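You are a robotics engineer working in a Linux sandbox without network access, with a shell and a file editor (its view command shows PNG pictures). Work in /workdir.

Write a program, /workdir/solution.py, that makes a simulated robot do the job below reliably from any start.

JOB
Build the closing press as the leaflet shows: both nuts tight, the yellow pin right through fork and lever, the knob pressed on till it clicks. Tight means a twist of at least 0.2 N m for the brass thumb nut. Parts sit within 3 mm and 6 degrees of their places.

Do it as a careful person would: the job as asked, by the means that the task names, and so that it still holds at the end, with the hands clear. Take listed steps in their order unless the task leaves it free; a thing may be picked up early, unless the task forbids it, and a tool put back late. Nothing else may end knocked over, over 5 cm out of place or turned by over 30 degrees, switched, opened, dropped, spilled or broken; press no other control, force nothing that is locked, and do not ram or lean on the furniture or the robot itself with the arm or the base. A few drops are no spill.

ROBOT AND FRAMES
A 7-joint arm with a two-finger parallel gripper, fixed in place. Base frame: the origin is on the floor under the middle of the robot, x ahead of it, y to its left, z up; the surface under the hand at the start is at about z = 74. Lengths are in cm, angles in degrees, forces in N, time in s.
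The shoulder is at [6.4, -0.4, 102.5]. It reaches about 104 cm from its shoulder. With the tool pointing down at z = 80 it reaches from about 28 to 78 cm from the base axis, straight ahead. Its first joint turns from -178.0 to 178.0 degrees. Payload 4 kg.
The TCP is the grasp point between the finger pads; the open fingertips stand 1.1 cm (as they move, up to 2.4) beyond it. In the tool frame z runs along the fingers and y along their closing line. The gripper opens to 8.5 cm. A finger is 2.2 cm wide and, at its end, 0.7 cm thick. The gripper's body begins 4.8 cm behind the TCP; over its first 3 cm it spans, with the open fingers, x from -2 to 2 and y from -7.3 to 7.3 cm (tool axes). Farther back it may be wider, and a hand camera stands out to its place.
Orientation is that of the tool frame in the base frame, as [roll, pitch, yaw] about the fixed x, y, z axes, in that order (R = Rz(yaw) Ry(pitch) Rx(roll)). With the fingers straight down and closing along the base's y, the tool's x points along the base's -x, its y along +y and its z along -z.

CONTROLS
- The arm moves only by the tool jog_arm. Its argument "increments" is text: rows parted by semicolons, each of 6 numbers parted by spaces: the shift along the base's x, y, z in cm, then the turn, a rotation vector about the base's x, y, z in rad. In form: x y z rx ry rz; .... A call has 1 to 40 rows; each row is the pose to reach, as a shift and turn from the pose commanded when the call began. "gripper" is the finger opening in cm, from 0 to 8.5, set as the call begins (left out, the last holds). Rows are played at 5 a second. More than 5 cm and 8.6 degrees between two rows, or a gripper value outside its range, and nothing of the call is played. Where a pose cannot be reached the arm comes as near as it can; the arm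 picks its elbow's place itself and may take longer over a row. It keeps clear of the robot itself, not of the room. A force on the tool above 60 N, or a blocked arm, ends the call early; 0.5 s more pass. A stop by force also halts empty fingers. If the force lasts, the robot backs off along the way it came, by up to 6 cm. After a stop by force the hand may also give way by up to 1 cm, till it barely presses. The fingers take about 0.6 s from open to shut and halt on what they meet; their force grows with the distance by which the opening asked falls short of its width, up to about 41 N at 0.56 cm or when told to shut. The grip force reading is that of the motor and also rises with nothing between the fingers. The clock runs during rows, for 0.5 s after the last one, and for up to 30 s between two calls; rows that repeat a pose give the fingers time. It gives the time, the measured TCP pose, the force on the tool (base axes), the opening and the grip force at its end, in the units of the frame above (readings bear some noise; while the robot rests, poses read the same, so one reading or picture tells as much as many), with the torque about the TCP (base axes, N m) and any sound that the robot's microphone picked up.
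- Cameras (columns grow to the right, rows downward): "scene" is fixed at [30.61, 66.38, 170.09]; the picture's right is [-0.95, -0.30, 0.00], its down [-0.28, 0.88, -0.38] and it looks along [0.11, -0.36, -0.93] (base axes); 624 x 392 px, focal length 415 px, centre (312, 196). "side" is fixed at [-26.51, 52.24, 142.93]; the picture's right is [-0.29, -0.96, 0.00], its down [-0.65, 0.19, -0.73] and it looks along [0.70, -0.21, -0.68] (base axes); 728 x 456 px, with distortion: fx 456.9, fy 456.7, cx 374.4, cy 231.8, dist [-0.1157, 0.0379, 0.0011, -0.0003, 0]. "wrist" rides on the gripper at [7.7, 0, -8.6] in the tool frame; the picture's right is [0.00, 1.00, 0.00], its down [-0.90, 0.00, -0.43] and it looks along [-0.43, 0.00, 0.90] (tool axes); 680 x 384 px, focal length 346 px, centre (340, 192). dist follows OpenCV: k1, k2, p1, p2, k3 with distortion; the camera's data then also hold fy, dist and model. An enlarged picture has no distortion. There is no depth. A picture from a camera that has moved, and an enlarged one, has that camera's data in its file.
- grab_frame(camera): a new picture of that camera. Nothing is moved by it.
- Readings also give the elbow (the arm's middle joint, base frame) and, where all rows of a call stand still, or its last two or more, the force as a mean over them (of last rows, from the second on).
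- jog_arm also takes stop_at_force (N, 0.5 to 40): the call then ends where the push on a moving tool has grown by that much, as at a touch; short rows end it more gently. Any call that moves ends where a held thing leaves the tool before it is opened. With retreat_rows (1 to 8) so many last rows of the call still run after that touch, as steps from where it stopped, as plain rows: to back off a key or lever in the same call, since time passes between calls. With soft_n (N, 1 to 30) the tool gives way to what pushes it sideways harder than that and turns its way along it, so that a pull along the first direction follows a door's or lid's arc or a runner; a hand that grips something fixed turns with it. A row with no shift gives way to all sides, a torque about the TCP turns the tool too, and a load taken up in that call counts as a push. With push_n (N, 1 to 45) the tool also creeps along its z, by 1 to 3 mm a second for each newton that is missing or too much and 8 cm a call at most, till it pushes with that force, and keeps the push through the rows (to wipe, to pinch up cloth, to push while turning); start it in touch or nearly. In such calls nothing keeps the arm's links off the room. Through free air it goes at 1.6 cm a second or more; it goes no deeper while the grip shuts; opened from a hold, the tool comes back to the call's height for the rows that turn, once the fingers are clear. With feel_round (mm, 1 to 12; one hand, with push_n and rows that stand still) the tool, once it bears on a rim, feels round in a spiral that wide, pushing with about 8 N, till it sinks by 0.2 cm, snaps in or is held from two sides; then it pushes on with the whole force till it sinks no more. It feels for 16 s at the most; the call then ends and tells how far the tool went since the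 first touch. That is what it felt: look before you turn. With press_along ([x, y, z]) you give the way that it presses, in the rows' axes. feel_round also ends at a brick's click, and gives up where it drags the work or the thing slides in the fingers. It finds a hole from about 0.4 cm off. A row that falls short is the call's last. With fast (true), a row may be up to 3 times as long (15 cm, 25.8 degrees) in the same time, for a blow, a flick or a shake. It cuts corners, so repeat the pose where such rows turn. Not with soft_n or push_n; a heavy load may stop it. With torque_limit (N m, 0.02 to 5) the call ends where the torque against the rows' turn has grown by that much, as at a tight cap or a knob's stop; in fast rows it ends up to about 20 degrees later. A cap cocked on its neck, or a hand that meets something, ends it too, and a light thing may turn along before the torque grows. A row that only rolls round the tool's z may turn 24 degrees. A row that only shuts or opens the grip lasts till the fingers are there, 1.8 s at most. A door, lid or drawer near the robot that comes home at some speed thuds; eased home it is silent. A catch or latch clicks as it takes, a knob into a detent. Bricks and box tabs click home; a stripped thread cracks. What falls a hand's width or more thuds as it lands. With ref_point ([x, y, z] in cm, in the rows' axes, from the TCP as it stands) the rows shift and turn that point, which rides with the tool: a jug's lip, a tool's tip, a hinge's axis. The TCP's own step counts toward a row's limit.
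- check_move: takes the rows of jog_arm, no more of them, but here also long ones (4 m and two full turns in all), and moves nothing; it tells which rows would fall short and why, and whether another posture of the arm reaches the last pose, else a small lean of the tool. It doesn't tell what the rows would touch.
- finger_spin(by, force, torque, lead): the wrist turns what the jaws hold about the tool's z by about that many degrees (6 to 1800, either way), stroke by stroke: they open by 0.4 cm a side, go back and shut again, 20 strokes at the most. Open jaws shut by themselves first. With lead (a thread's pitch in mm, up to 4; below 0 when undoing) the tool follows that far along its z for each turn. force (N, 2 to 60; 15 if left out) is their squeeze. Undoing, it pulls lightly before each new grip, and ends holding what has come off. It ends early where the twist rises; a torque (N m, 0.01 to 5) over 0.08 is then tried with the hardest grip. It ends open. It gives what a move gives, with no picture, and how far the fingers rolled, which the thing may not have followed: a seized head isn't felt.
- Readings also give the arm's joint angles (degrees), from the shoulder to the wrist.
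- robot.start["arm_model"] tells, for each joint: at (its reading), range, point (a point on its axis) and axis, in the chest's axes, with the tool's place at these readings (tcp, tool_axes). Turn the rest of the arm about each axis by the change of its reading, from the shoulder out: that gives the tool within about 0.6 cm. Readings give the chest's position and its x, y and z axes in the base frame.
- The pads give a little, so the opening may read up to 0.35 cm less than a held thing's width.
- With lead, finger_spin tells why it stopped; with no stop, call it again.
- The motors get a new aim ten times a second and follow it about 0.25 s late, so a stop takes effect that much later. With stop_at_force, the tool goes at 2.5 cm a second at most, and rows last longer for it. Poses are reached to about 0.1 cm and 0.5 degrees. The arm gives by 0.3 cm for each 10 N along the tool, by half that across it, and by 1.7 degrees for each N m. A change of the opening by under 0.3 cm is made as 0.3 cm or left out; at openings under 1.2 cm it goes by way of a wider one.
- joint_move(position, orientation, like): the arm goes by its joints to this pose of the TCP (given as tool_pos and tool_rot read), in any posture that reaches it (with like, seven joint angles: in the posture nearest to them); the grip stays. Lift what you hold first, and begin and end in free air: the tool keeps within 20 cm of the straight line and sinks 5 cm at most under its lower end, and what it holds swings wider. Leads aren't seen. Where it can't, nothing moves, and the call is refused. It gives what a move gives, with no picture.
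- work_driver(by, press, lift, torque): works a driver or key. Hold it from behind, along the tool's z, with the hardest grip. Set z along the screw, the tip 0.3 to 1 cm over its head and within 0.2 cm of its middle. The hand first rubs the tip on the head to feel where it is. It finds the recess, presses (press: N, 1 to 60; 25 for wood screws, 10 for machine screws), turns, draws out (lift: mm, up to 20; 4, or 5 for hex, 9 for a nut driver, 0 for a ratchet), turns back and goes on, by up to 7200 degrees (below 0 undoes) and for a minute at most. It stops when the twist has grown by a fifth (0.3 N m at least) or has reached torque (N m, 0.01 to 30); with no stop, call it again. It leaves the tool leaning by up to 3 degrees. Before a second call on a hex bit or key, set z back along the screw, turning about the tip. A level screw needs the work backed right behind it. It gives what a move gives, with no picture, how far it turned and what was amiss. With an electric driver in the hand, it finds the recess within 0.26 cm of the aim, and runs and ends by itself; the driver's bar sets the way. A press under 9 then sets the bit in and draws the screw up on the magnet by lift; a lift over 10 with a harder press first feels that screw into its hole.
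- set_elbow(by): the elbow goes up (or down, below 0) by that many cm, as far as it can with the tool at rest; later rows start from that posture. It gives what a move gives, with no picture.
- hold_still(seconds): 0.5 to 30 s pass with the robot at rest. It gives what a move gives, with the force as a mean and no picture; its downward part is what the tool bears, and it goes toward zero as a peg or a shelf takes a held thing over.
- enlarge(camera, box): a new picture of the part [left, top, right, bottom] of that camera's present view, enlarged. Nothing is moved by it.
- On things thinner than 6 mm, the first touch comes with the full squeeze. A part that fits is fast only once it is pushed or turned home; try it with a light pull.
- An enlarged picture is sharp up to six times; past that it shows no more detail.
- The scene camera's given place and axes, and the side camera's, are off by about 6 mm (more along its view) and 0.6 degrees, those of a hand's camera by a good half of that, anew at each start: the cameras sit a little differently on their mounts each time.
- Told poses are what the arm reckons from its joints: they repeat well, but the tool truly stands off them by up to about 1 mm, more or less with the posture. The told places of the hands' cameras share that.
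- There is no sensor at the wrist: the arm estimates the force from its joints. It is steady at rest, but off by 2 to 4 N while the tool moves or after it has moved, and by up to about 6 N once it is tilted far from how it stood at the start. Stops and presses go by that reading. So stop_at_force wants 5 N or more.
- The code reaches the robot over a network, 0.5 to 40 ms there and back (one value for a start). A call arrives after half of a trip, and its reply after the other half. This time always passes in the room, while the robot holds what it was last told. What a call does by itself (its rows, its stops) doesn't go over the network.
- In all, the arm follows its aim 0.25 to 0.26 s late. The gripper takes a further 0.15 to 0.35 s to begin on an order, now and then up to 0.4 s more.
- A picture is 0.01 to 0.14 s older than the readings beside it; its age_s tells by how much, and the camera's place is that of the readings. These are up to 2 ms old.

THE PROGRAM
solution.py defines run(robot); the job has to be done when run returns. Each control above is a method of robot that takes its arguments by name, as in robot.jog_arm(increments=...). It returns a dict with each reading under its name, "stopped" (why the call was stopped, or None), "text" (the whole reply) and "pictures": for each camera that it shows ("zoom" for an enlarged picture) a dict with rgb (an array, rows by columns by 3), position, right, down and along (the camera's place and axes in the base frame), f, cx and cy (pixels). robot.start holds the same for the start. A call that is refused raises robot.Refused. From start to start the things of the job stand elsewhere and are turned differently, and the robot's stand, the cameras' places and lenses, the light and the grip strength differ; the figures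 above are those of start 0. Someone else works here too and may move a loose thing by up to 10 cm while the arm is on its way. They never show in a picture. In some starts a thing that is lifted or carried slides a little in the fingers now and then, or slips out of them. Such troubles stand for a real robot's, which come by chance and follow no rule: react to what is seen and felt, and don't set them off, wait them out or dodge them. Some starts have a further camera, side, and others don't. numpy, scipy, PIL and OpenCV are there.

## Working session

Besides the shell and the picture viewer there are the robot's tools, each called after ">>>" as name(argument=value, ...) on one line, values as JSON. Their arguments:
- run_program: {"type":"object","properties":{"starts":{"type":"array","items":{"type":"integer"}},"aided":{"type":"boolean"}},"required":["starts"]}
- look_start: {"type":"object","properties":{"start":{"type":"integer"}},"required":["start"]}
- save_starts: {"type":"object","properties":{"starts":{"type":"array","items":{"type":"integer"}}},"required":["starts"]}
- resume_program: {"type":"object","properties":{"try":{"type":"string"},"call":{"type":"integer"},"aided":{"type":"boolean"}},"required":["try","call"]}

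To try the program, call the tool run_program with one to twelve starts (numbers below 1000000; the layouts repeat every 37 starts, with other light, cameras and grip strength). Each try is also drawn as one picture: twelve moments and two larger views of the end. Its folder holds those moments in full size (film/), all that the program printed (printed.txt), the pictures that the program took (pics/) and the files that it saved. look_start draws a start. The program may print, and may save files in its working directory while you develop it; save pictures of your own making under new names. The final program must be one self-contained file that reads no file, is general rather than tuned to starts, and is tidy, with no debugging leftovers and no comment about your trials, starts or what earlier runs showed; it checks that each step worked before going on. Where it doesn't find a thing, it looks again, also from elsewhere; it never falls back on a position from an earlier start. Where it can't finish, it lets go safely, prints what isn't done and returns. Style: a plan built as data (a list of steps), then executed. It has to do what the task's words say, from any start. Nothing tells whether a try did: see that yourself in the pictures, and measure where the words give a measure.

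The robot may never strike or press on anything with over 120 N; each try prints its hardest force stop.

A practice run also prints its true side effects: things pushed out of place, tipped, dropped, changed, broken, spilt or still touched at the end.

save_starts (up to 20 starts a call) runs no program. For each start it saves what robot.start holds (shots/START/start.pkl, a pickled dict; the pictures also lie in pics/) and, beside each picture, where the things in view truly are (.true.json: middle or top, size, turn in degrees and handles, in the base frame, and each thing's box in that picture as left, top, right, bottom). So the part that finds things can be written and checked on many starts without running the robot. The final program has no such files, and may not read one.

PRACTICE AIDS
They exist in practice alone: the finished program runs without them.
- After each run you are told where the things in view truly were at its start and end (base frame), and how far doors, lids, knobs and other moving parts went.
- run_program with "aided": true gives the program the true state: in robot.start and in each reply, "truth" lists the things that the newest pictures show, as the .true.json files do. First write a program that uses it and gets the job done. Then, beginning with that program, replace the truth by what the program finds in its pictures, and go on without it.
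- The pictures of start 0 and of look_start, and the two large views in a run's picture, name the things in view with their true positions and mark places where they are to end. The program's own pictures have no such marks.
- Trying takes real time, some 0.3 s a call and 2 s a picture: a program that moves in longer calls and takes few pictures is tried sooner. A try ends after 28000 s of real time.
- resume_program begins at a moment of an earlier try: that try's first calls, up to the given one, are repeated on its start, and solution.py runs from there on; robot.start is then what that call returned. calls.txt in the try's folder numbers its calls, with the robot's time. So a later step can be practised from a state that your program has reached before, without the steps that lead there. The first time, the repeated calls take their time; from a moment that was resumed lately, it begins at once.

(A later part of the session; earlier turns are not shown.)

```bash
cd /workdir && wc -l src/*.py && cat src/70_build.py
```

```text
  230 src/10_geom.py
  126 src/20_models.py
  246 src/30_vision.py
   75 src/35_spot.py
  190 src/40_hand.py
  251 src/50_bench.py
  123 src/60_grip.py
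  411 src/70_build.py
 1652 total
# ---------------------------------------------------------------- building

PITCH = 1.25  # mm, the posts' thread
TIGHT, TIGHTEN_TO, MOST_TWIST = 0.24, 0.3, 0.55  # N m on a nut: the least that counts, the spin's aim, the limit
ATTEMPTS = 12
AWKWARD = 65  # the cost, at one end of a carry, above which a grip is better avoided
TOUCH, FIRM = 7, 12  # N: where a guarded move ends, in free air and in a fit


def variants(part, seat, round_step=15):
    """The poses in which the part fills its seat equally well."""
    return [seat @ pose(turn=turn * Z) for turn in np.arange(0, 360, 360 / part.fold if part.fold else round_step)]


def sits_at(found, seated):
    return np.linalg.norm(middle_of(found) - middle_of(seated)) < 0.25 and gap(found.pose, seated.pose)[1] < 5


def assembled(frame, steps):
    """The base and the parts of these steps, each in its place."""
    things = [Thing(BASE, frame)]
    for step in steps:
        host = next(thing for thing in things if thing.part is step.host)
        things.append(Thing(step.part, host.pose @ step.seat))
    return things


class Builder:
    """Carries out a plan. `held` is the part in the fingers, with its pose in the tool frame."""

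    def __init__(self, robot, plan):
        self.hand = Hand(robot)
        self.bench = Bench(self.hand)
        self.plan, self.shifted_for = plan, set()
        self.held, self.taken_from = None, None

    @property
    def table(self):
        return self.bench.frame[2, 3]

    @property
    def steps_left(self):
        return self.plan[max(len(self.bench.built) - 1, 0):]

    def press_before(self, step):
        return assembled(self.bench.frame, itertools.takewhile(lambda other: other is not step, self.plan))

    def host(self, step):
        return next(thing for thing in self.press_before(step) if thing.part is step.host)

    def carried(self):
        return Thing(self.held.part, self.hand.tool @ self.held.pose)

    def in_the_way(self, but=None):
        """What may hide things from the hand's camera."""
        things = [thing for thing in self.bench.built if thing is not but]
        return [self.hand.fingers(), *(body_of(thing) for thing in things)]

    # ---- fetching

    def prepare(self):
        """Finds the base and the parts, and moves those away that the growing press would wall in."""
        bench = self.bench
        bench.find_base()
        views = bench.survey([step.part for step in self.plan])
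        for part, step in {step.part: step for step in self.plan}.items():
            press = self.press_before(step)
            walls = np.vstack([skin_of(press), shade_of(press)])
            for thing in [t for t in bench.loose if t.part is part and gap(t.pose, bench.frame)[0] < 17]:
                around = bench.obstacles(views, thing)
                for _ in range(4):
                    if lifting_cost(thing, np.vstack([around, walls]), self.table) < AWKWARD:
                        break
                    try:
                        bench.hint = thing
                        thing, around = self.find(part)
                        if self.shift(step, thing, around):
                            break
                    except Trouble:
                        self.recover()
                    thing, around = self.find(part)

    def find(self, part):
        for thing in self.bench.whereabouts(part, [step.part for step in self.steps_left]):
            found, around = self.bench.examine(thing)
            if found:
                return found, around
        raise GiveUp(f'the {part.name} is not to be seen')

    def grip_for_seat(self, step, thing, around):
        host, press = self.host(step).pose, skin_of(self.press_before(step))

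        def seat_effort(tool, width):
            sight = 0 if step.camera is None else 15 * (1 - tool[:3, 0] @ host[:3, :3] @ step.camera)
            return effort(shifted(tool, step.drop * Z), width, press, self.table) + sight

        return best_grip(thing, around, variants(step.part, host @ step.seat), seat_effort, self.table)

    def fetch(self, step):
        """Ends with the part in the fingers, held so that it can go in. Gives its seat, in the host's frame."""
        for _ in range(5):
            thing, around = self.find(step.part)
            grip = self.grip_for_seat(step, thing, around)
            if grip and (grip.cost < 2 * AWKWARD or step.name in self.shifted_for):
                self.take(thing, grip)
                return inv(self.host(step).pose) @ grip.seat
            self.shift(step, thing, around)
        raise Trouble(f'the {step.part.name} cannot be gripped for its seat')

    def shift(self, step, thing, around):
        """Carries an awkward part to a free place or, failing that, drags it into the open. Tells which it was."""
        self.shifted_for.add(step.name)
        liftable = lifting_cost(thing, around, self.table) < np.inf
        grip = liftable and self.grip_for_clearing(step, thing, around)
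        if grip:
            self.take(thing, grip)
            self.set_down(grip.seat)
        else:
            self.drag(thing, around)
        return bool(grip)

    def grip_for_clearing(self, step, thing, around):
        """A grip that lays the part on a free place, ready for its seat or else nearer to its usual rest."""
        part = thing.part
        place, there = self.bench.clearing(part)

        def seat_effort(tool, width):
            return effort(shifted(tool, 0.1 * Z), width, there, self.table) + abs(twist_and_lean(tool)[1][1])

        for rest in sorted(part.rests, key=lambda rest: off_usual(part, rest)):
            places = [place @ pose(turn=yaw * Z) @ rest for yaw in range(0, 360, 30)]
            ready = [at for at in places if self.grip_for_seat(step, Thing(part, at), there)]
            for choice in filter(None, (ready, places)):
                seats = [seat for at in choice for seat in variants(part, at, 180)]
                grip = best_grip(thing, around, seats, seat_effort, self.table)
                if grip:
                    return grip
        return None

    def hover(self, thing, tool, width):
        """Goes over a tool pose at the thing and looks once more. Gives the pose, put right for what it sees."""
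        hand, part = self.hand, thing.part
        rise = (min(skin_of([thing])[:, 2].max() - lowest(tool, width), 3) + 1.8) * Z
        hand.travel(shifted(tool, rise), gripper=width and width + PLAY)
        view, others = hand.close_up(skin_of([thing]), 1.2), self.in_the_way()
        turn = 0 if on_end(thing.pose) and not part.fold else 2
        fit = fit_body([view], body_of(thing), (0.15, 0.15, 0, 0, 0, turn), others, pivot=pose(middle_of(thing)))
        if fit.score < (0.45 if colour_share([view], Body(part.solids, fit.pose), others) > 0.2 else 0.7):
            raise Trouble(f'the {part.name} is no longer where it was')
        tool = fit.pose @ inv(thing.pose) @ tool
        hand.move(shifted(tool, rise))
        return tool

    def drag(self, thing, around):
        """Slides a part over the table with the shut fingers pressed on its top."""
        hand, bench = self.hand, self.bench
        bench.loose = [other for other in bench.loose if other is not thing] + [thing]
        way = best_drag(thing, around, self.table)
        if not way:
            raise Trouble(f'the fingers have no room at the {thing.part.name}')
        tool, shift = self.hover(thing, way[0], 0), way[1]
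        hand.move(shifted(tool, -0.5 * Z), step=0.2, stop_at_force=TOUCH)
        hand.move(shifted(hand.aim, -0.35 * Z), step=0.2)
        hand.move(shifted(hand.aim, shift), step=0.25, stop_at_force=FIRM)
        bench.hint = bench.loose[-1] = Thing(thing.part, shifted(thing.pose, (hand.tool - tool)[:3, 3] * (X + Y)))
        self.let_go()

    def take(self, thing, grip):
        hand, part = self.hand, thing.part
        tool = self.hover(thing, grip.tool, grip.width)
        if not hand.move(tool, step=0.5, stop_at_force=TOUCH):
            raise Trouble(f'the fingers met something on the way to the {part.name}')
        hand.grip(0)
        if not -0.45 < hand.opening - grip.width < 0.2:
            hand.grip(grip.width + PLAY)
            raise Trouble(f'the fingers missed the {part.name}')
        self.bench.loose = [other for other in self.bench.loose if other is not thing]
        hand.sounds = ''
        self.held, self.taken_from, hand.holding = Thing(part, grip.in_hand), tool @ grip.in_hand, hand.opening
        hand.move(shifted(hand.aim, 1.5 * Z), step=0.8)
        self.check_hold((0.15, 0.04, 0.04, 1.5, 0.8, 1))

    def check_hold(self, expected=(0.02, 0.02, 0.02, 0.3, 0.3, 0.3)):
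        """Measures how the part sits in the fingers."""
        hand, part = self.hand, self.held.part
        body = body_of(self.carried())
        view = hand.close_up(body.skin())
        pivot = hand.tool @ pose((fingertip(hand.holding) - PAD_POINT) * Z)
        fits = (fit_body([view], body, spread, self.in_the_way(), pivot=pivot)
                for spread in (expected, (0.4, 0.04, 0.4, 5, 10, 3)))
        self.held = Thing(part, inv(hand.tool) @ better(*fits, part).pose)

    def set_down(self, at):
        hand, part = self.hand, self.held.part
        hand.travel(shifted(at @ inv(self.held.pose), 2.5 * Z))
        self.check_hold()
        tool = at @ inv(self.held.pose)
        hand.move(shifted(tool, 1.2 * Z))
        hand.move(shifted(tool, -0.05 * Z), step=0.2, stop_at_force=TOUCH)
        self.bench.hint = Thing(part, at)
        self.bench.loose.append(self.bench.hint)
        self.let_go()

    def let_go(self):
        """Opens the fingers if they hold something, and draws them up."""
        hand = self.hand
        width, self.held, hand.holding = hand.holding, None, None
        if width:
            hand.grip(min(width + PLAY, WIDE_OPEN))
        hand.move(shifted(hand.aim, 2.5 * Z), step=1)

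    def recover(self):
        """Gets the hand empty and free after a mishap."""
        if self.held and not self.hand.has_lost_hold():
            with contextlib.suppress(Trouble):
                return self.set_down(self.taken_from)
        if self.held:
            part, at = self.held.part, middle_of(self.carried())
            self.bench.hint = Thing(part, pose([*at[:2], self.table]) @ part.rests[0])
        self.let_go()

    # ---- fitting

    def sight_host(self, step, thing):
        """The host's pose as the hand's camera sees it from here, past the thing that is being fitted."""
        host = self.host(step)
        view = self.hand.close_up(body_of(host).skin())
        others = [*self.in_the_way(but=host), body_of(thing)]
        fit = fit_body([view], body_of(host), (0.1, 0.1, 0.1, step.play, 0, 0.4 + step.play), others)
        return fit.pose if fit.score > 0.5 else host.pose

    def line_up(self, step, seat):
        """Brings the part just short of where it enters. Gives the tool pose that has it home, and the way out."""
        hand, host = self.hand, self.host(step).pose
        out = (host @ seat)[:3, 2]
        ready = shifted(host @ seat @ inv(self.held.pose), (step.entry + 1.2) * out)
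        hand.move(ready) if gap(hand.aim, ready)[0] < 2 else hand.travel(ready)
        self.check_hold()
        home = self.sight_host(step, self.carried()) @ seat @ inv(self.held.pose)
        hand.move(shifted(home, (step.entry + 0.8) * out))
        hand.move(shifted(home, (step.entry + 0.3) * out), step=0.25, stop_at_force=TOUCH)
        return home, out

    def advance(self, home, out, until, force=TOUCH, step=0.12):
        """Goes along the axis, at the most till `until` is left. Gives what is left to go."""
        hand = self.hand
        hand.move(shifted(hand.aim, (until - (hand.aim - home)[:3, 3] @ out) * out), step=step, stop_at_force=force)
        return (hand.tool - home)[:3, 3] @ out

    def work_in(self, home, out, until):
        """Goes in till `until` is left, feeling its way where the part catches. Gives what is left to go."""
        left = self.advance(home, out, until - 0.15)
        for _ in range(3):
            note('left', left)
            if left < until + 0.15:
                break
            self.hand.bear(-out, 8, 5, feel_round=3)
            left = self.advance(home, out, until - 0.15, FIRM)
        return left

    def insert(self, step, seat):
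        """Slides the held part in and lets go of it. Where it sticks, it is drawn back and lined up anew."""
        for _ in range(3):
            home, out = self.line_up(step, seat)
            if self.work_in(home, out, step.drop) < step.drop + 0.4:
                return self.let_go()
            if self.advance(home, out, step.entry + 1.2, 2 * FIRM, 0.3) < step.entry:
                self.let_go()
                break
        raise Trouble(f'the {step.part.name} sticks')

    def come_to(self, step, seat, height, width, clear):
        """Brings the empty hand upright to `clear` short of a point on the seated part's axis, that far from its foot.

        Gives the tool pose that has the point between pads of that width, and the way out.
        """
        hand, host = self.hand, self.host(step).pose
        out = (host @ seat)[:3, 2]
        tools = [pinching(apply(host @ seat, height * Z), side * host[:3, 1], width) for side in SIDES]
        tool = min(tools, key=lambda tool: abs(twist_and_lean(tool)[0] - 20))
        ready, opening = shifted(tool, clear * out), width and width + PLAY
        hand.move(ready, gripper=opening) if np.all(np.less(gap(hand.aim, ready), 3)) else hand.travel(ready, gripper=opening)
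        home = self.sight_host(step, Thing(step.part, host @ seat)) @ inv(host) @ tool
        hand.move(shifted(home, clear * out))
        return home, out

    def screw_tight(self, step, seat, short):
        hand = self.hand
        home, out = self.come_to(step, seat, 1.25, 2.65, 3.5)
        left = self.advance(home, out, max(short - 0.1, 0), step=0.5)
        for _ in range(8):
            reply = hand.call('finger_spin', by=720, lead=PITCH, torque=TIGHTEN_TO)
            left = max(left - reply['fingers rolled'] / 3600 * PITCH, 0)
            hand.unwind(shifted(home, left * out))
            if reply['stopped'] and 'twist' not in reply['stopped']:
                raise Trouble(f"the nut would not turn ({reply['stopped']})")
            twists = [0.0]
            while (reply['stopped'] or not left) and len(twists) < 6:
                twists.append(self.wring())
                note('twists', twists)
                if min(twists[-2:]) > TIGHT:
                    return self.let_go()
        raise Trouble('the nut does not come tight')

    def wring(self):
        """Turns the nut between the open fingers by one slow stroke, hard gripped. Gives the twist (N m) that it took."""
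        hand, start, opening = self.hand, self.hand.aim, self.hand.opening
        hand.grip(0)
        whole = hand.jog([start @ pose(turn=angle * Z) for angle in range(3, 28, 3)], torque_limit=MOST_TWIST)
        twist = hand.reply['moment'][2] if whole else MOST_TWIST
        hand.grip(opening)
        hand.jog([hand.aim @ pose(turn=angle * Z) for angle in (3, 6)])
        note('twist', twist, hand.reply['moment'][2])
        twist -= hand.reply['moment'][2]
        hand.move(start)
        return twist

    def push_home(self, step, seat, short):
        home, out = self.come_to(step, seat, 4.9, 0, short + 1.5)
        left = self.advance(home, out, -1, 15, 0.2)
        self.advance(home, out, left + 0.6, 2 * FIRM, 0.3)

    def press_on(self, step, seat, short):
        home, out = self.come_to(step, seat, 3.3, 0, short + 2.3)
        for force in (22, 30, 38):
            self.advance(home, out, -3, force, 0.15)
            self.advance(home, out, 1.2, 40, 0.3)
            if 'snap' in self.hand.sounds or 'click' in self.hand.sounds:
                return
        raise Trouble('the knob has not clicked')

    def inspect(self, step, seat):
        """Looks at the seat from two sides. Gives the part as it sits there or short of there, or None."""
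        bench, host = self.bench, self.host(step)
        seated = Thing(step.part, host.pose @ seat)
        side = np.sign(self.hand.reply['joint angles'][6]) or 1
        views = [bench.look(middle_of(seated), side * 70, 26, 30 * s * X - 28 * Y, gripper=WIDE_OPEN) for s in SIDES]
        for view in views:
            others = [body_of(thing) for thing in (seated, *bench.built) if thing is not host]
            fit = fit_body([view], body_of(host), (0.2, 0.2, 0.2, 0, 0, 0.4), others)
            view.pose = host.pose @ inv(fit.pose) @ view.pose
        best, others = Fit(None, 0.5, 0), [body_of(thing) for thing in bench.built]
        for short in np.arange(0, step.entry + 0.5, 0.8):
            at = seated.pose @ pose(short * Z)
            fit = fit_body(views, Body(step.part.solids, at), (0.15, 0.15, 0.4, 3, 3, 3 * bool(step.part.fold)),
                           others, pivot=at @ pose(step.part.middle))
            if fit.score > best.score + 0.05 and colour_share(views, Body(step.part.solids, fit.pose), others) > 0.25:
                best = fit
            if best.score > 0.75:
                break
        return Thing(step.part, best.pose) if best.count else None

    def do(self, step):
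        """Carries a step through, going back as far as a mishap makes it needful."""
        seat, secured = None, False
        for _ in range(ATTEMPTS):
            try:
                if seat is None:
                    seat = self.fetch(step)
                    self.insert(step, seat)
                seated, found = Thing(step.part, self.host(step).pose @ seat), self.inspect(step, seat)
                if found and step.secure and not secured:
                    step.secure(self, step, seat, (found.pose - seated.pose)[:3, 3] @ seated.pose[:3, 2])
                    secured, found = True, self.inspect(step, seat)
                note('verdict', found and (middle_of(found) - middle_of(seated), gap(found.pose, seated.pose)[1]))
                if found and sits_at(found, seated):
                    self.bench.hint = None
                    return self.bench.built.append(seated)
                secured = False
                if not (found and step.secure):
                    seat, self.bench.hint = None, found or self.bench.hint or seated
            except Trouble:
                self.recover()
        raise GiveUp(f'the {step.part.name} does not go into its place')


# seat: the part's pose in the frame of its host; entry: how far it travels from where it enters to its seat;
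# drop: how far short of its seat it is let go; secure: what the empty hand does to it then;
# camera: the side, in the host's frame, from which the seat shows best; play: degrees that the host can turn.
Step = namedtuple('Step', 'name part host seat entry drop secure camera play', defaults=(0, None, None, 0))

PLAN = [
    Step('die into the pocket', DIE, BASE, pose((0, 0, 0.8)), 0.8),
    Step('left spring', SPRING, BASE, pose((-POST_X, 0, PLATE)), 11.1, drop=1.6),
    Step('right spring', SPRING, BASE, pose((POST_X, 0, PLATE)), 11.1, drop=1.6),
    Step('ram bar onto the posts', RAM, BASE, pose((0, 0, 6.1)), 6.6),
    Step('punch into the ram bar', PUNCH, RAM, pose((0, 0, -1.4)), 2.8, drop=0.3),
    Step('left spacer', SPACER, BASE, pose((-POST_X, 0, 7.5)), 5.2),
    Step('right spacer', SPACER, BASE, pose((POST_X, 0, 7.5)), 5.2),
    Step('bridge onto the posts', BRIDGE, BASE, pose((0, 0, 9.6)), 3.1),
    Step('left thumb nut', NUT, BASE, pose((-POST_X, 0, 11)), 1.7, drop=0.85, secure=Builder.screw_tight),
    Step('right thumb nut', NUT, BASE, pose((POST_X, 0, 11)), 1.7, drop=0.85, secure=Builder.screw_tight),
    Step('push rod into the bridge', ROD, BRIDGE, pose((0, 0, -1.1)), 2.5),
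    Step('lever into the fork', LEVER, BRIDGE, pose((0, 4, 2.8)), 2.2, camera=Y),
    Step('pin through fork and lever', PIN, BRIDGE, pose((-1.2, 4, 3.8), 90 * Y), 2.6, secure=Builder.push_home, camera=X),
    Step('knob onto the lever', KNOB, LEVER, pose((0, -10.85, 1.4)), 1.3, drop=0.5, secure=Builder.press_on, camera=Y, play=1),
]


def run(robot):
    builder = Builder(robot, PLAN)
    try:
        builder.prepare()
        for step in PLAN:
            builder.do(step)
    except (GiveUp, Trouble, robot.Refused) as reason:
        print(f'Stopped: {reason}. Not done:', ', '.join(step.name for step in builder.steps_left))
        with contextlib.suppress(Trouble, robot.Refused):
            builder.recover()
    with contextlib.suppress(Trouble, robot.Refused):
        builder.hand.unfold()
```

```bash
cd /workdir && cat src/40_hand.py src/50_bench.py
```

```text
# ---------------------------------------------------------------- the arm

class Trouble(Exception):
    """A step did not go as it should."""


class GiveUp(Exception):
    """The job cannot be finished."""


SHOULDER_AT = np.array([6.0, 0.0, 102.5])
UPPER_ARM, FOREARM, WRIST_TO_TCP = 42.1, 31.4, 30.95
NEAREST, FARTHEST, WRIST_BEND = 26.5, 71.5, 110
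DOWN = pose(turn=180 * X)  # fingers down, the camera toward +x


def azimuth(point):
    return np.degrees(np.arctan2(*(point - SHOULDER_AT)[1::-1]))


def tool_pose(at, twist, lean=(0, 0, 0)):
    """Twist 0 has the camera away from the robot; the lean is a turn in axes that look away from the robot."""
    return pose(at, azimuth(at) * Z) @ pose(turn=lean) @ pose(turn=twist * Z) @ DOWN


def twist_and_lean(tool):
    local = pose(turn=-azimuth(tool[:3, 3]) * Z) @ tool @ DOWN
    lean = unit(np.cross(Z, local[:3, 2])) * angle_between(Z, local[:3, 2])
    return yaw_of(pose(turn=-lean) @ local), lean


def wrist_of(tool):
    return tool[:3, 3] - WRIST_TO_TCP * tool[:3, 2] - SHOULDER_AT


def reachable(tool):
    """Whether the arm reaches this pose with its elbow up and with room left in its joints."""
    wrist = wrist_of(tool)
    span = np.linalg.norm(wrist)
    if not NEAREST <= span <= FARTHEST:
        return False
    along = (span ** 2 + UPPER_ARM ** 2 - FOREARM ** 2) / (2 * span)
    up = unit(Z - unit(wrist) * unit(wrist)[2])
    elbow = along * unit(wrist) + np.sqrt(UPPER_ARM ** 2 - along ** 2) * up
    return angle_between(wrist - elbow, tool[:3, 2]) <= WRIST_BEND


def drawn_in(tool):
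    """The pose, shifted toward the robot where the arm is too short for it."""
    wrist = wrist_of(tool)
    excess = np.linalg.norm(wrist[:2]) - np.sqrt(FARTHEST ** 2 - wrist[2] ** 2)
    return shifted(tool, -max(excess, 0) * unit(wrist * (X + Y)))


class Hand:
    """The robot's moves and pictures, in poses. `holding` is the width of what the fingers are to keep hold of."""

    def __init__(self, robot):
        self.robot, self.mount, self.grey = robot, np.eye(4), None
        self.ceiling = robot.start['tool_pos'][2]
        self.holding, self.sounds = None, ''
        self.note(robot.start)
        self.aim = self.tool

    def note(self, reply):
        self.reply, self.opening = reply, reply['width']
        self.sounds += str(reply.get('heard') or '')
        self.tool = pose(reply['tool_pos'])
        self.tool[:3, :3] = Rotation.from_euler('xyz', reply['tool_rot'], degrees=True).as_matrix()

    def call(self, name, **arguments):
        """A control that moves the arm by its own lights."""
        self.note(getattr(self.robot, name)(**arguments))
        self.aim = self.tool
        return self.reply

    def jog(self, path, **options):
        """Plays the poses as rows. Tells whether the last one was reached."""
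        while path:
            count = sum(1 for _ in itertools.takewhile(lambda p: gap(p, self.aim)[1] < 165, path[:40]))
            rows, path = path[:count], path[count:]
            start = self.aim
            steps = [[*(p - start)[:3, 3], *np.radians(turn_of(p @ inv(start)))] for p in rows]
            text = '; '.join(' '.join(f'{value:.5f}' for value in step) for step in steps)
            self.note(self.robot.jog_arm(increments=text, **options))
            distance, angle = gap(self.tool, rows[-1])
            if self.reply['stopped'] or distance > 1.2 or angle > 4:
                line = [blend(a, b, t) for a, b in zip([start, *rows], rows) for t in np.linspace(0, 1, 21)]
                nearest = min(line, key=lambda p: gap(p, self.tool)[0])
                self.aim = nearest if np.all(np.less(gap(nearest, self.tool), (0.3, 1.5))) else self.tool
            else:
                self.aim = rows[-1]
            if self.has_lost_hold():
                raise Trouble('the part slipped out of the fingers')
            if self.aim is not rows[-1]:
                return False
        return True

    def has_lost_hold(self):
        return self.holding is not None and self.opening < self.holding - 0.45

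    def line(self, start, goal, step=4.0):
        distance, angle = gap(start, goal)
        count = int(max(distance / step, angle / 7.5)) + 1
        return [blend(start, goal, (k + 1) / count) for k in range(count)]

    def move(self, goal, step=4.0, **options):
        return self.jog(self.line(self.aim, goal, step), **options)

    def route(self, goal):
        """Up to the travelling level, round the robot and down again, the wrist never turning over its stop."""
        ends = [drawn_in(shifted(p, max(self.ceiling - p[2, 3], 0) * Z)) for p in (self.aim, goal)]
        polar = []
        for end in ends:
            at, (twist, lean) = end[:3, 3], twist_and_lean(end)
            polar.append(np.r_[azimuth(at), np.linalg.norm((at - SHOULDER_AT)[:2]), at[2], twist, lean])
        polar[0][3] -= 360 * np.round((polar[0][3] - self.reply['joint angles'][6]) / 360)
        marks = [ends[0]]
        for share in np.linspace(0, 1, 13)[1:]:
            bearing, radius, z, twist, *lean = polar[0] + share * (polar[1] - polar[0])
            at = SHOULDER_AT * (X + Y) + apply(pose(turn=bearing * Z), [radius, 0, z])
            marks.append(drawn_in(tool_pose(at, twist, lean)))
        marks = [self.aim, *marks, goal]
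        fine = [p for a, b in zip(marks, marks[1:]) for p in self.line(a, b, 0.5)]
        path = [self.aim]
        for here, ahead in zip(fine, fine[1:]):
            room = np.clip(0.8 + 0.7 * min(gap(here, self.aim)[0], gap(here, goal)[0]), 0, 4.5)
            if np.any(np.greater(gap(path[-1], ahead), (room, 8.2))):
                path.append(here)
        return [*path[1:], goal]

    def travel(self, goal, **options):
        """Goes there through free air. The arm may halt to keep clear of its own stand; then it goes on."""
        for tries_left in (2, 1, 0):
            if self.jog(self.route(goal), **options):
                break
            why = self.reply['stopped'] or 'out of reach'
            if not tries_left or self.reply['stopped'] and "robot's body" not in why:
                raise Trouble(f'the arm did not get through ({why})')
            self.lift_elbow()
        self.aim = blend(self.aim, self.tool, 0.3 if np.all(np.less(gap(self.aim, self.tool), (0.2, 0.8))) else 1)

    def unfold(self):
        """Rises and takes the plain posture: elbow up, wrist well away from its stops."""
        at = SHOULDER_AT * (X + Y) + apply(pose(turn=azimuth(self.aim[:3, 3]) * Z), [46, 0, self.ceiling])
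        twist = np.clip(self.reply['joint angles'][6], -100, 100)
        self.travel(tool_pose(at, twist), gripper=WIDE_OPEN)
        if abs(self.reply['joint angles'][2]) > 40:
            angles = Rotation.from_matrix(self.aim[:3, :3]).as_euler('xyz', degrees=True)
            with contextlib.suppress(self.robot.Refused):
                self.call('joint_move', position=at.tolist(), orientation=angles.tolist(),
                          like=[azimuth(at), 20, 0, 70, 0, 90, twist])

    def lift_elbow(self):
        if abs(self.reply['joint angles'][2]) > 30:
            self.call('set_elbow', by=10)

    def bear(self, way, force, rows, **options):
        """Pushes that way with a steady force while the tool is free to give."""
        self.jog([self.aim] * rows, push_n=force, press_along=way.tolist(), **options)
        self.aim = self.tool if self.reply['stopped'] else shifted(self.tool, 0.03 * force * way)

    def unwind(self, goal):
        """Back to that pose after a spin, the way that the wrist came."""
        rough = twist_and_lean(goal)[0] - self.reply['joint angles'][6]
        half_way = turned(goal, -(rough + wrap(yaw_of(goal @ inv(self.aim)) - rough)) / 2 * Z)
        self.jog(self.line(self.aim, half_way) + self.line(half_way, goal))

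    def grip(self, opening):
        self.jog([self.aim] * 4, gripper=float(opening))

    def fingers(self):
        """The hand as a body, for what it hides."""
        blocks = hand_blocks(self.opening, self.opening)[2:4]
        backs = [box(x, (s * (y[0] + 0.3), s * y[1]), z) for x, y, z in blocks for s in SIDES]
        return Body(pads(self.opening) + backs, self.tool)

    def picture(self, box):
        reply = self.robot.enlarge(camera='wrist', box=[float(edge) for edge in box])
        return View(reply['pictures']['zoom'], self.mount, self.grey)

    def close_up(self, points, margin=0.7):
        """A picture enlarged to hold these points and a margin (cm) round them."""
        p = apply(inv(self.tool @ WRIST_CAMERA @ self.mount), points)
        depth = np.maximum(p[:, 2:], 1)
        low, high = (np.clip(pick(FOCAL * (p[:, :2] + s * margin) / depth, axis=0) + PICTURE / 2, 0, PICTURE)
                     for pick, s in ((np.min, -1), (np.max, 1)))
        half = PICTURE / 2 * max(*(high - low) / PICTURE, 0.3)
        middle = np.clip((low + high) / 2, half, PICTURE - half)
        return self.picture(np.round([*(middle - half), *(middle + half)]))
# ---------------------------------------------------------------- the bench

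TABLE_GUESS = 74.0
OVER_FINGERS = (122, 0, 558, 245)  # the part of the wrist picture that the fingers stay out of
FINGERS = (110, 124, 570, 384)
WORK_AREA, WORK_HALF = (-3, -3, 0), (38, 30)  # round the base, in its frame
LEAFLETS_FROM, LEAFLET_SLOPE = 11, 2.05  # what stands that far behind the base is a leaflet, leaning back


Thing = namedtuple('Thing', 'part pose')


def body_of(thing):
    return Body(thing.part.solids, thing.pose)


def middle_of(thing):
    return apply(thing.pose, thing.part.middle)


def off_usual(part, at):
    """By how many degrees the part at that pose is tipped from its usual rest."""
    return abs(angle_between(at[:3, 2], Z) - angle_between(part.rests[0][:3, 2], Z))


def is_usual(thing):
    return off_usual(*thing) < 15


def better(tight, wide, part):
    """The fit with less freedom, unless the other one is clearly better."""
    return wide if wide.score > tight.score + 0.06 + max(solid.error for solid in part.solids) else tight


class Bench:
    """What the robot knows of the table, and the looks that it takes. `hint` is a part that has just left the hand."""

    def __init__(self, hand):
        self.hand = hand
        self.frame = pose(TABLE_GUESS * Z)
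        self.built, self.loose, self.hint = [], [], None

    def look(self, point, twist, distance, lean=(0, 0, 0), **options):
        """A picture of that point from the travelling level or above, the tool leaning as far as the reach asks."""
        ray = WRIST_CAMERA[:3, :3] @ unit(np.r_[np.reshape(OVER_FINGERS, (2, 2)).mean(0) - PICTURE / 2, FOCAL])
        for extra in sorted(range(-50, 41, 5), key=abs):
            tool = tool_pose(point, twist, np.add(lean, extra * Y)) @ pose(-WRIST_CAMERA[:3, 3] - distance * ray)
            along = tool[:3, :3] @ ray
            tool = shifted(tool, along * max(self.hand.ceiling - tool[2, 3], 0) / along[2])
            if reachable(tool):
                self.hand.travel(tool, **options)
                self.hand.lift_elbow()
                return self.hand.picture(OVER_FINGERS)
        raise Trouble('no place to look from')

    def find_base(self):
        hand = self.hand
        hand.ceiling = TABLE_GUESS + 40
        hand.unfold()
        first = azimuth(hand.aim[:3, 3])
        for bearing in (first + turn for turn in (0, 40, -40, 80, -80, 120, -120)):
            if abs(bearing) > 120:
                continue
            centre = pose(SHOULDER_AT * (X + Y) + TABLE_GUESS * Z, bearing * Z) @ pose(56 * X)
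            wide = self.look(centre[:3, 3], 0, 66)
            for guess, score in Plan([wide], centre, (24, 40), 0.25).spot(BASE, pose(), 2):
                if score > 0.3 and self.confirm_base(guess):
                    return
        raise Trouble('the base of the press is not to be seen')

    def confirm_base(self, guess):
        """Checks the guess from near by; then measures the base and the camera's mount together."""
        hand = self.hand
        if guess[:2, 1] @ (guess[:3, 3] - SHOULDER_AT)[:2] < 0:
            guess = turned(guess, 180 * Z)
        views = [self.look(guess[:3, 3], 0, 48)]
        fit = fit_body(views, Body(BASE.solids, guess), (1.2, 1.2, 0.6, 0, 0, 4))
        if fit.score < 0.6:
            return False
        hand.ceiling = fit.pose[2, 3] + 23
        middle = fit.pose[:3, 3] + 3 * Z
        views += [self.look(middle, *how) for how in (
            (-60, 42, -22 * X), (-100, 29), (0, 29, -25 * Y), (100, 29), (60, 42, 22 * X))]
        fingers = hand.picture(FINGERS)
        fingers.told = inv(hand.tool) @ fingers.told
        hand.mount, self.frame = calibrate(views, [(fingers, hand.opening)], fit.pose, np.eye(4))
        plate = apply(self.frame, [(x, y, PLATE) for x in (-3, 0, 3) for y in (-3, 3)])
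        hand.grey = np.median([v.tones(v.project(plate)) for v in views], axis=(0, 1))
        self.built = [Thing(BASE, self.frame)]
        return True

    def measure(self, views, guess):
        """Fits a guess to the views, lying flat or propped up. Gives how well it shows there, and the thing."""
        others = [body_of(o) for o in self.built + self.loose if 1 < gap(o.pose, guess.pose)[0] < 14]
        views = [view for view in views if view.shows(view.project(middle_of(guess)), -20)]
        turn = 0 if on_end(guess.pose) and not guess.part.fold else 5
        pivot = pose(middle_of(guess))
        flat, propped = (fit_body(views, body_of(guess), spread, others, pivot=pivot)
                         for spread in ((0.3, 0.3, 0.1, 0, 0, turn), (0.4, 0.4, 0.4, 8, 8, turn)))
        fit = better(flat, propped, guess.part)
        found = Thing(guess.part, fit.pose)
        return fit.score * (colour_share(views, body_of(found), others) > 0.3), found

    def candidates(self, plan, part, rests, taken, most):
        """Where the part may lie in these ways, the likeliest first, leaving out the room of the things `taken`."""
        def is_free(guess):
            column = middle_of(guess) + np.arange(-2, 3)[:, None] * Z
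            return all(body_of(other).distance(column).min() > 0.3 for other in taken)

        found = []
        for rest in rests:
            guesses = [(Thing(part, at), merit) for at, merit in plan.spot(part, rest, 12) if merit > 0.18]
            for guess, merit in [pair for pair in guesses if is_free(pair[0])][:most]:
                score, thing = self.measure(plan.views, guess)
                if score > 0.5:
                    found.append((score + 0.3 * merit + 0.08 * is_usual(thing), thing))
        return [thing for _, thing in sorted(found, key=lambda pair: -pair[0])]

    def scan(self, twist=80):
        """Views of the whole work area, each spot from two sides."""
        spots = [(x, y) for x in (-23, -2, 19) for y in (-16, 9)]
        return [self.look(apply(self.frame, [x, y, 0]), side * twist, 42)
                for side in (1, -1) for x, y in spots[::side]]

    def survey(self, wanted, twist=80):
        """Looks over the whole work area and notes where the wanted parts and the rack lie. Gives the views."""
        views = self.scan(twist)
        fine, coarse = (Plan(views, self.frame @ pose(WORK_AREA), WORK_HALF, cell) for cell in (0.14, 0.25))
        self.loose = []
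        for part in PLAINEST_FIRST:
            count = [RACK, *wanted].count(part)
            if count:
                plan = coarse if np.ptp(part.skin) > 8 else fine
                self.loose += self.candidates(plan, part, part.rests[:1], self.built + self.loose, count + 2)[:count]
        return views

    def likeliest(self, views, part, centre, half, taken):
        """Where in that patch the part may lie, whichever way up."""
        plan = Plan(views, self.frame @ pose(centre), half, 0.25 if np.ptp(part.skin) > 8 else 0.14)
        return self.candidates(plan, part, part.rests, taken, 3)

    def whereabouts(self, part, wanted):
        """The places that are worth a closer look for the part: as noted, then from new looks over the table."""
        hint, self.hint = self.hint, None
        yield from [thing for thing in (hint, *self.loose) if thing and thing.part is part]
        for twist in (80, 35):
            views = self.survey(wanted, twist)
            others = [thing for thing in self.loose if thing.part is not part]
            for taken in (self.built + others, self.built):
                yield from self.likeliest(views, part, WORK_AREA, WORK_HALF, taken)[:2]

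    def examine(self, thing):
        """Looks at a noted thing from three sides. Gives it as it lies now (or None), and what stands round it."""
        part, middle = thing.part, middle_of(thing)
        side = np.sign(self.hand.reply['joint angles'][6]) or 1
        views = [self.look(middle, side * twist, 33, gripper=WIDE_OPEN) for twist in (95, 0, -95)]
        self.loose = [other for other in self.loose if other.part is not part or gap(other.pose, thing.pose)[0] > 1]
        score, found = self.measure(views, thing)
        if score < 0.8:
            taken = self.built + [other for other in self.loose if other.part is part]
            for guess in self.likeliest(views, part, apply(inv(self.frame), middle) * (X + Y), (16, 16), taken)[:1]:
                other_score, other = self.measure(views, guess)
                if other_score + 0.08 * is_usual(other) > score + 0.08 * is_usual(found) + 0.02:
                    score, found = other_score, other
        if score < 0.55:
            return None, None
        self.loose.insert(0, found)
        return found, self.obstacles(views, found)

    def clearing(self, part):
        """A free place on the table within easy reach, and what stands round it."""
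        views = self.scan()
        plan = Plan(views, self.frame @ pose(WORK_AREA), WORK_HALF, 0.25)
        room = plan.cell * cv2.distanceTransform((plan.layer('mat', 0)[0] > 0.45).astype(np.uint8), cv2.DIST_L2, 3)
        rows, columns = np.indices(room.shape)
        places = apply(plan.corner, plan.cell * np.stack([columns, rows, 0 * rows], -1))
        reach = np.linalg.norm((places - SHOULDER_AT)[..., :2], axis=-1)
        merit = np.minimum(room, np.ptp(part.skin) / 2 + 7) - 0.2 * np.abs(reach - 50).clip(6)
        merit -= 20 * (apply(inv(self.frame), places)[..., 1] > LEAFLETS_FROM - 5)
        place = self.frame.copy()
        place[:3, 3] = places.reshape(-1, 3)[merit.argmax()]
        return place, self.obstacles(views, Thing(part, place))

    def obstacles(self, views, thing):
        """Points on all that stands near the thing: the known bodies, and the room that no view sees through.

        Where the table ends, there are points below its level.
        """
        known = self.built + [other for other in self.loose if gap(other.pose, thing.pose)[0] < 30]
        steps, levels = np.arange(-14, 14.1, 0.4), np.arange(0.4, 16, 0.5)
        local = np.stack(np.meshgrid(steps, steps, levels, indexing='ij'), -1)
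        local += apply(inv(self.frame), middle_of(thing)) * (X + Y)
        grid, behind = apply(self.frame, local), local[..., 1] > LEAFLETS_FROM
        seen, free, table = np.zeros((3, *grid.shape[:3]), int)
        for view in views:
            pixels = view.project(grid)
            shown = view.shows(pixels)
            columns, rows = np.rint(pixels[shown]).astype(int).T
            on_table, strange, pale = (mask[rows, columns] for mask in regions(view, map(body_of, known)))
            seen += shown
            table[shown] += on_table
            free[shown] += ~(strange | pale & behind[shown])
        full = (seen > 1) & (free == 0)
        foot = full[:, :, :2].any(2)
        inside = 0.4 * cv2.distanceTransform(foot.astype(np.uint8), cv2.DIST_L2, 3)
        depth = steps - np.maximum.accumulate(np.where(free[:, :, :2].all(2), steps, -20), axis=1)
        full &= levels < (np.where(behind[:, :, 0], 1 + LEAFLET_SLOPE * depth, 6 + 1.4 * inside) * foot)[..., None]
        shell = full & ~ndimage.binary_erosion(full, border_value=1)
        void = grid[:, :, 0][table[:, :, 0] == 0] - Z
        bodies = skin_of(other for other in known if other is not thing)
        return np.vstack([grid[shell], void, bodies, shade_of(self.built)])


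def skin_of(things):
    return np.vstack([apply(thing.pose, thing.part.skin) for thing in things])


def shade_of(press):
    """Points round the room under the press's upper parts, which the hand cannot enter from above."""
    frame, cell = press[0].pose, np.array([0.3, 0.3, 0.8])
    cells = np.rint(apply(inv(frame), skin_of(press)) / cell).astype(int)
    corner = cells.min(0)
    full = np.zeros(np.ptp(cells, axis=0) + 1, bool)
    full[tuple((cells[cells[:, 2] > 6] - corner).T)] = True
    full = np.logical_or.accumulate(full[..., ::-1], axis=2)[..., ::-1]
    return apply(frame, (np.argwhere(full & ~ndimage.binary_erosion(full)) + corner) * cell)


def regions(view, bodies):
    """Masks of a view: the table, things on it other than these bodies, and pale things beyond it."""
    def disc(size):
        return cv2.getStructuringElement(cv2.MORPH_ELLIPSE, (size, size))

    def opened(mask, size):
        return cv2.morphologyEx(mask.astype(np.uint8), cv2.MORPH_OPEN, disc(size))

    def hull(mask, pixels):
        cv2.fillConvexPoly(mask, cv2.convexHull(np.clip(pixels, -3000, 3000).astype(np.int32)), 1)

    mat = opened(view.mask('mat'), 3)
    table, known = np.zeros((2, *mat.shape), np.uint8)
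    patches = ndimage.label(opened(mat, 9))[0]
    large = (patches > 0) & (np.bincount(patches.flat)[patches] > 0.008 * mat.size)
    hull(table, np.argwhere(large)[:, ::-1] if large.any() else np.zeros((1, 2)))
    for body in bodies:
        for solid in body.solids:
            hull(known, view.project(apply(body.pose, solid.skin())))
    unknown = (1 - mat) & (1 - cv2.dilate(known, disc(13)))
    pale = opened(view.mask('steel') & (view.tones()[..., 2] - view.grey[2] > -0.4), 5)
    pale = cv2.morphologyEx(pale, cv2.MORPH_CLOSE, disc(61))
    return [mask.astype(bool) for mask in (table, opened(table & unknown, 7), opened(pale & unknown, 7))]
```

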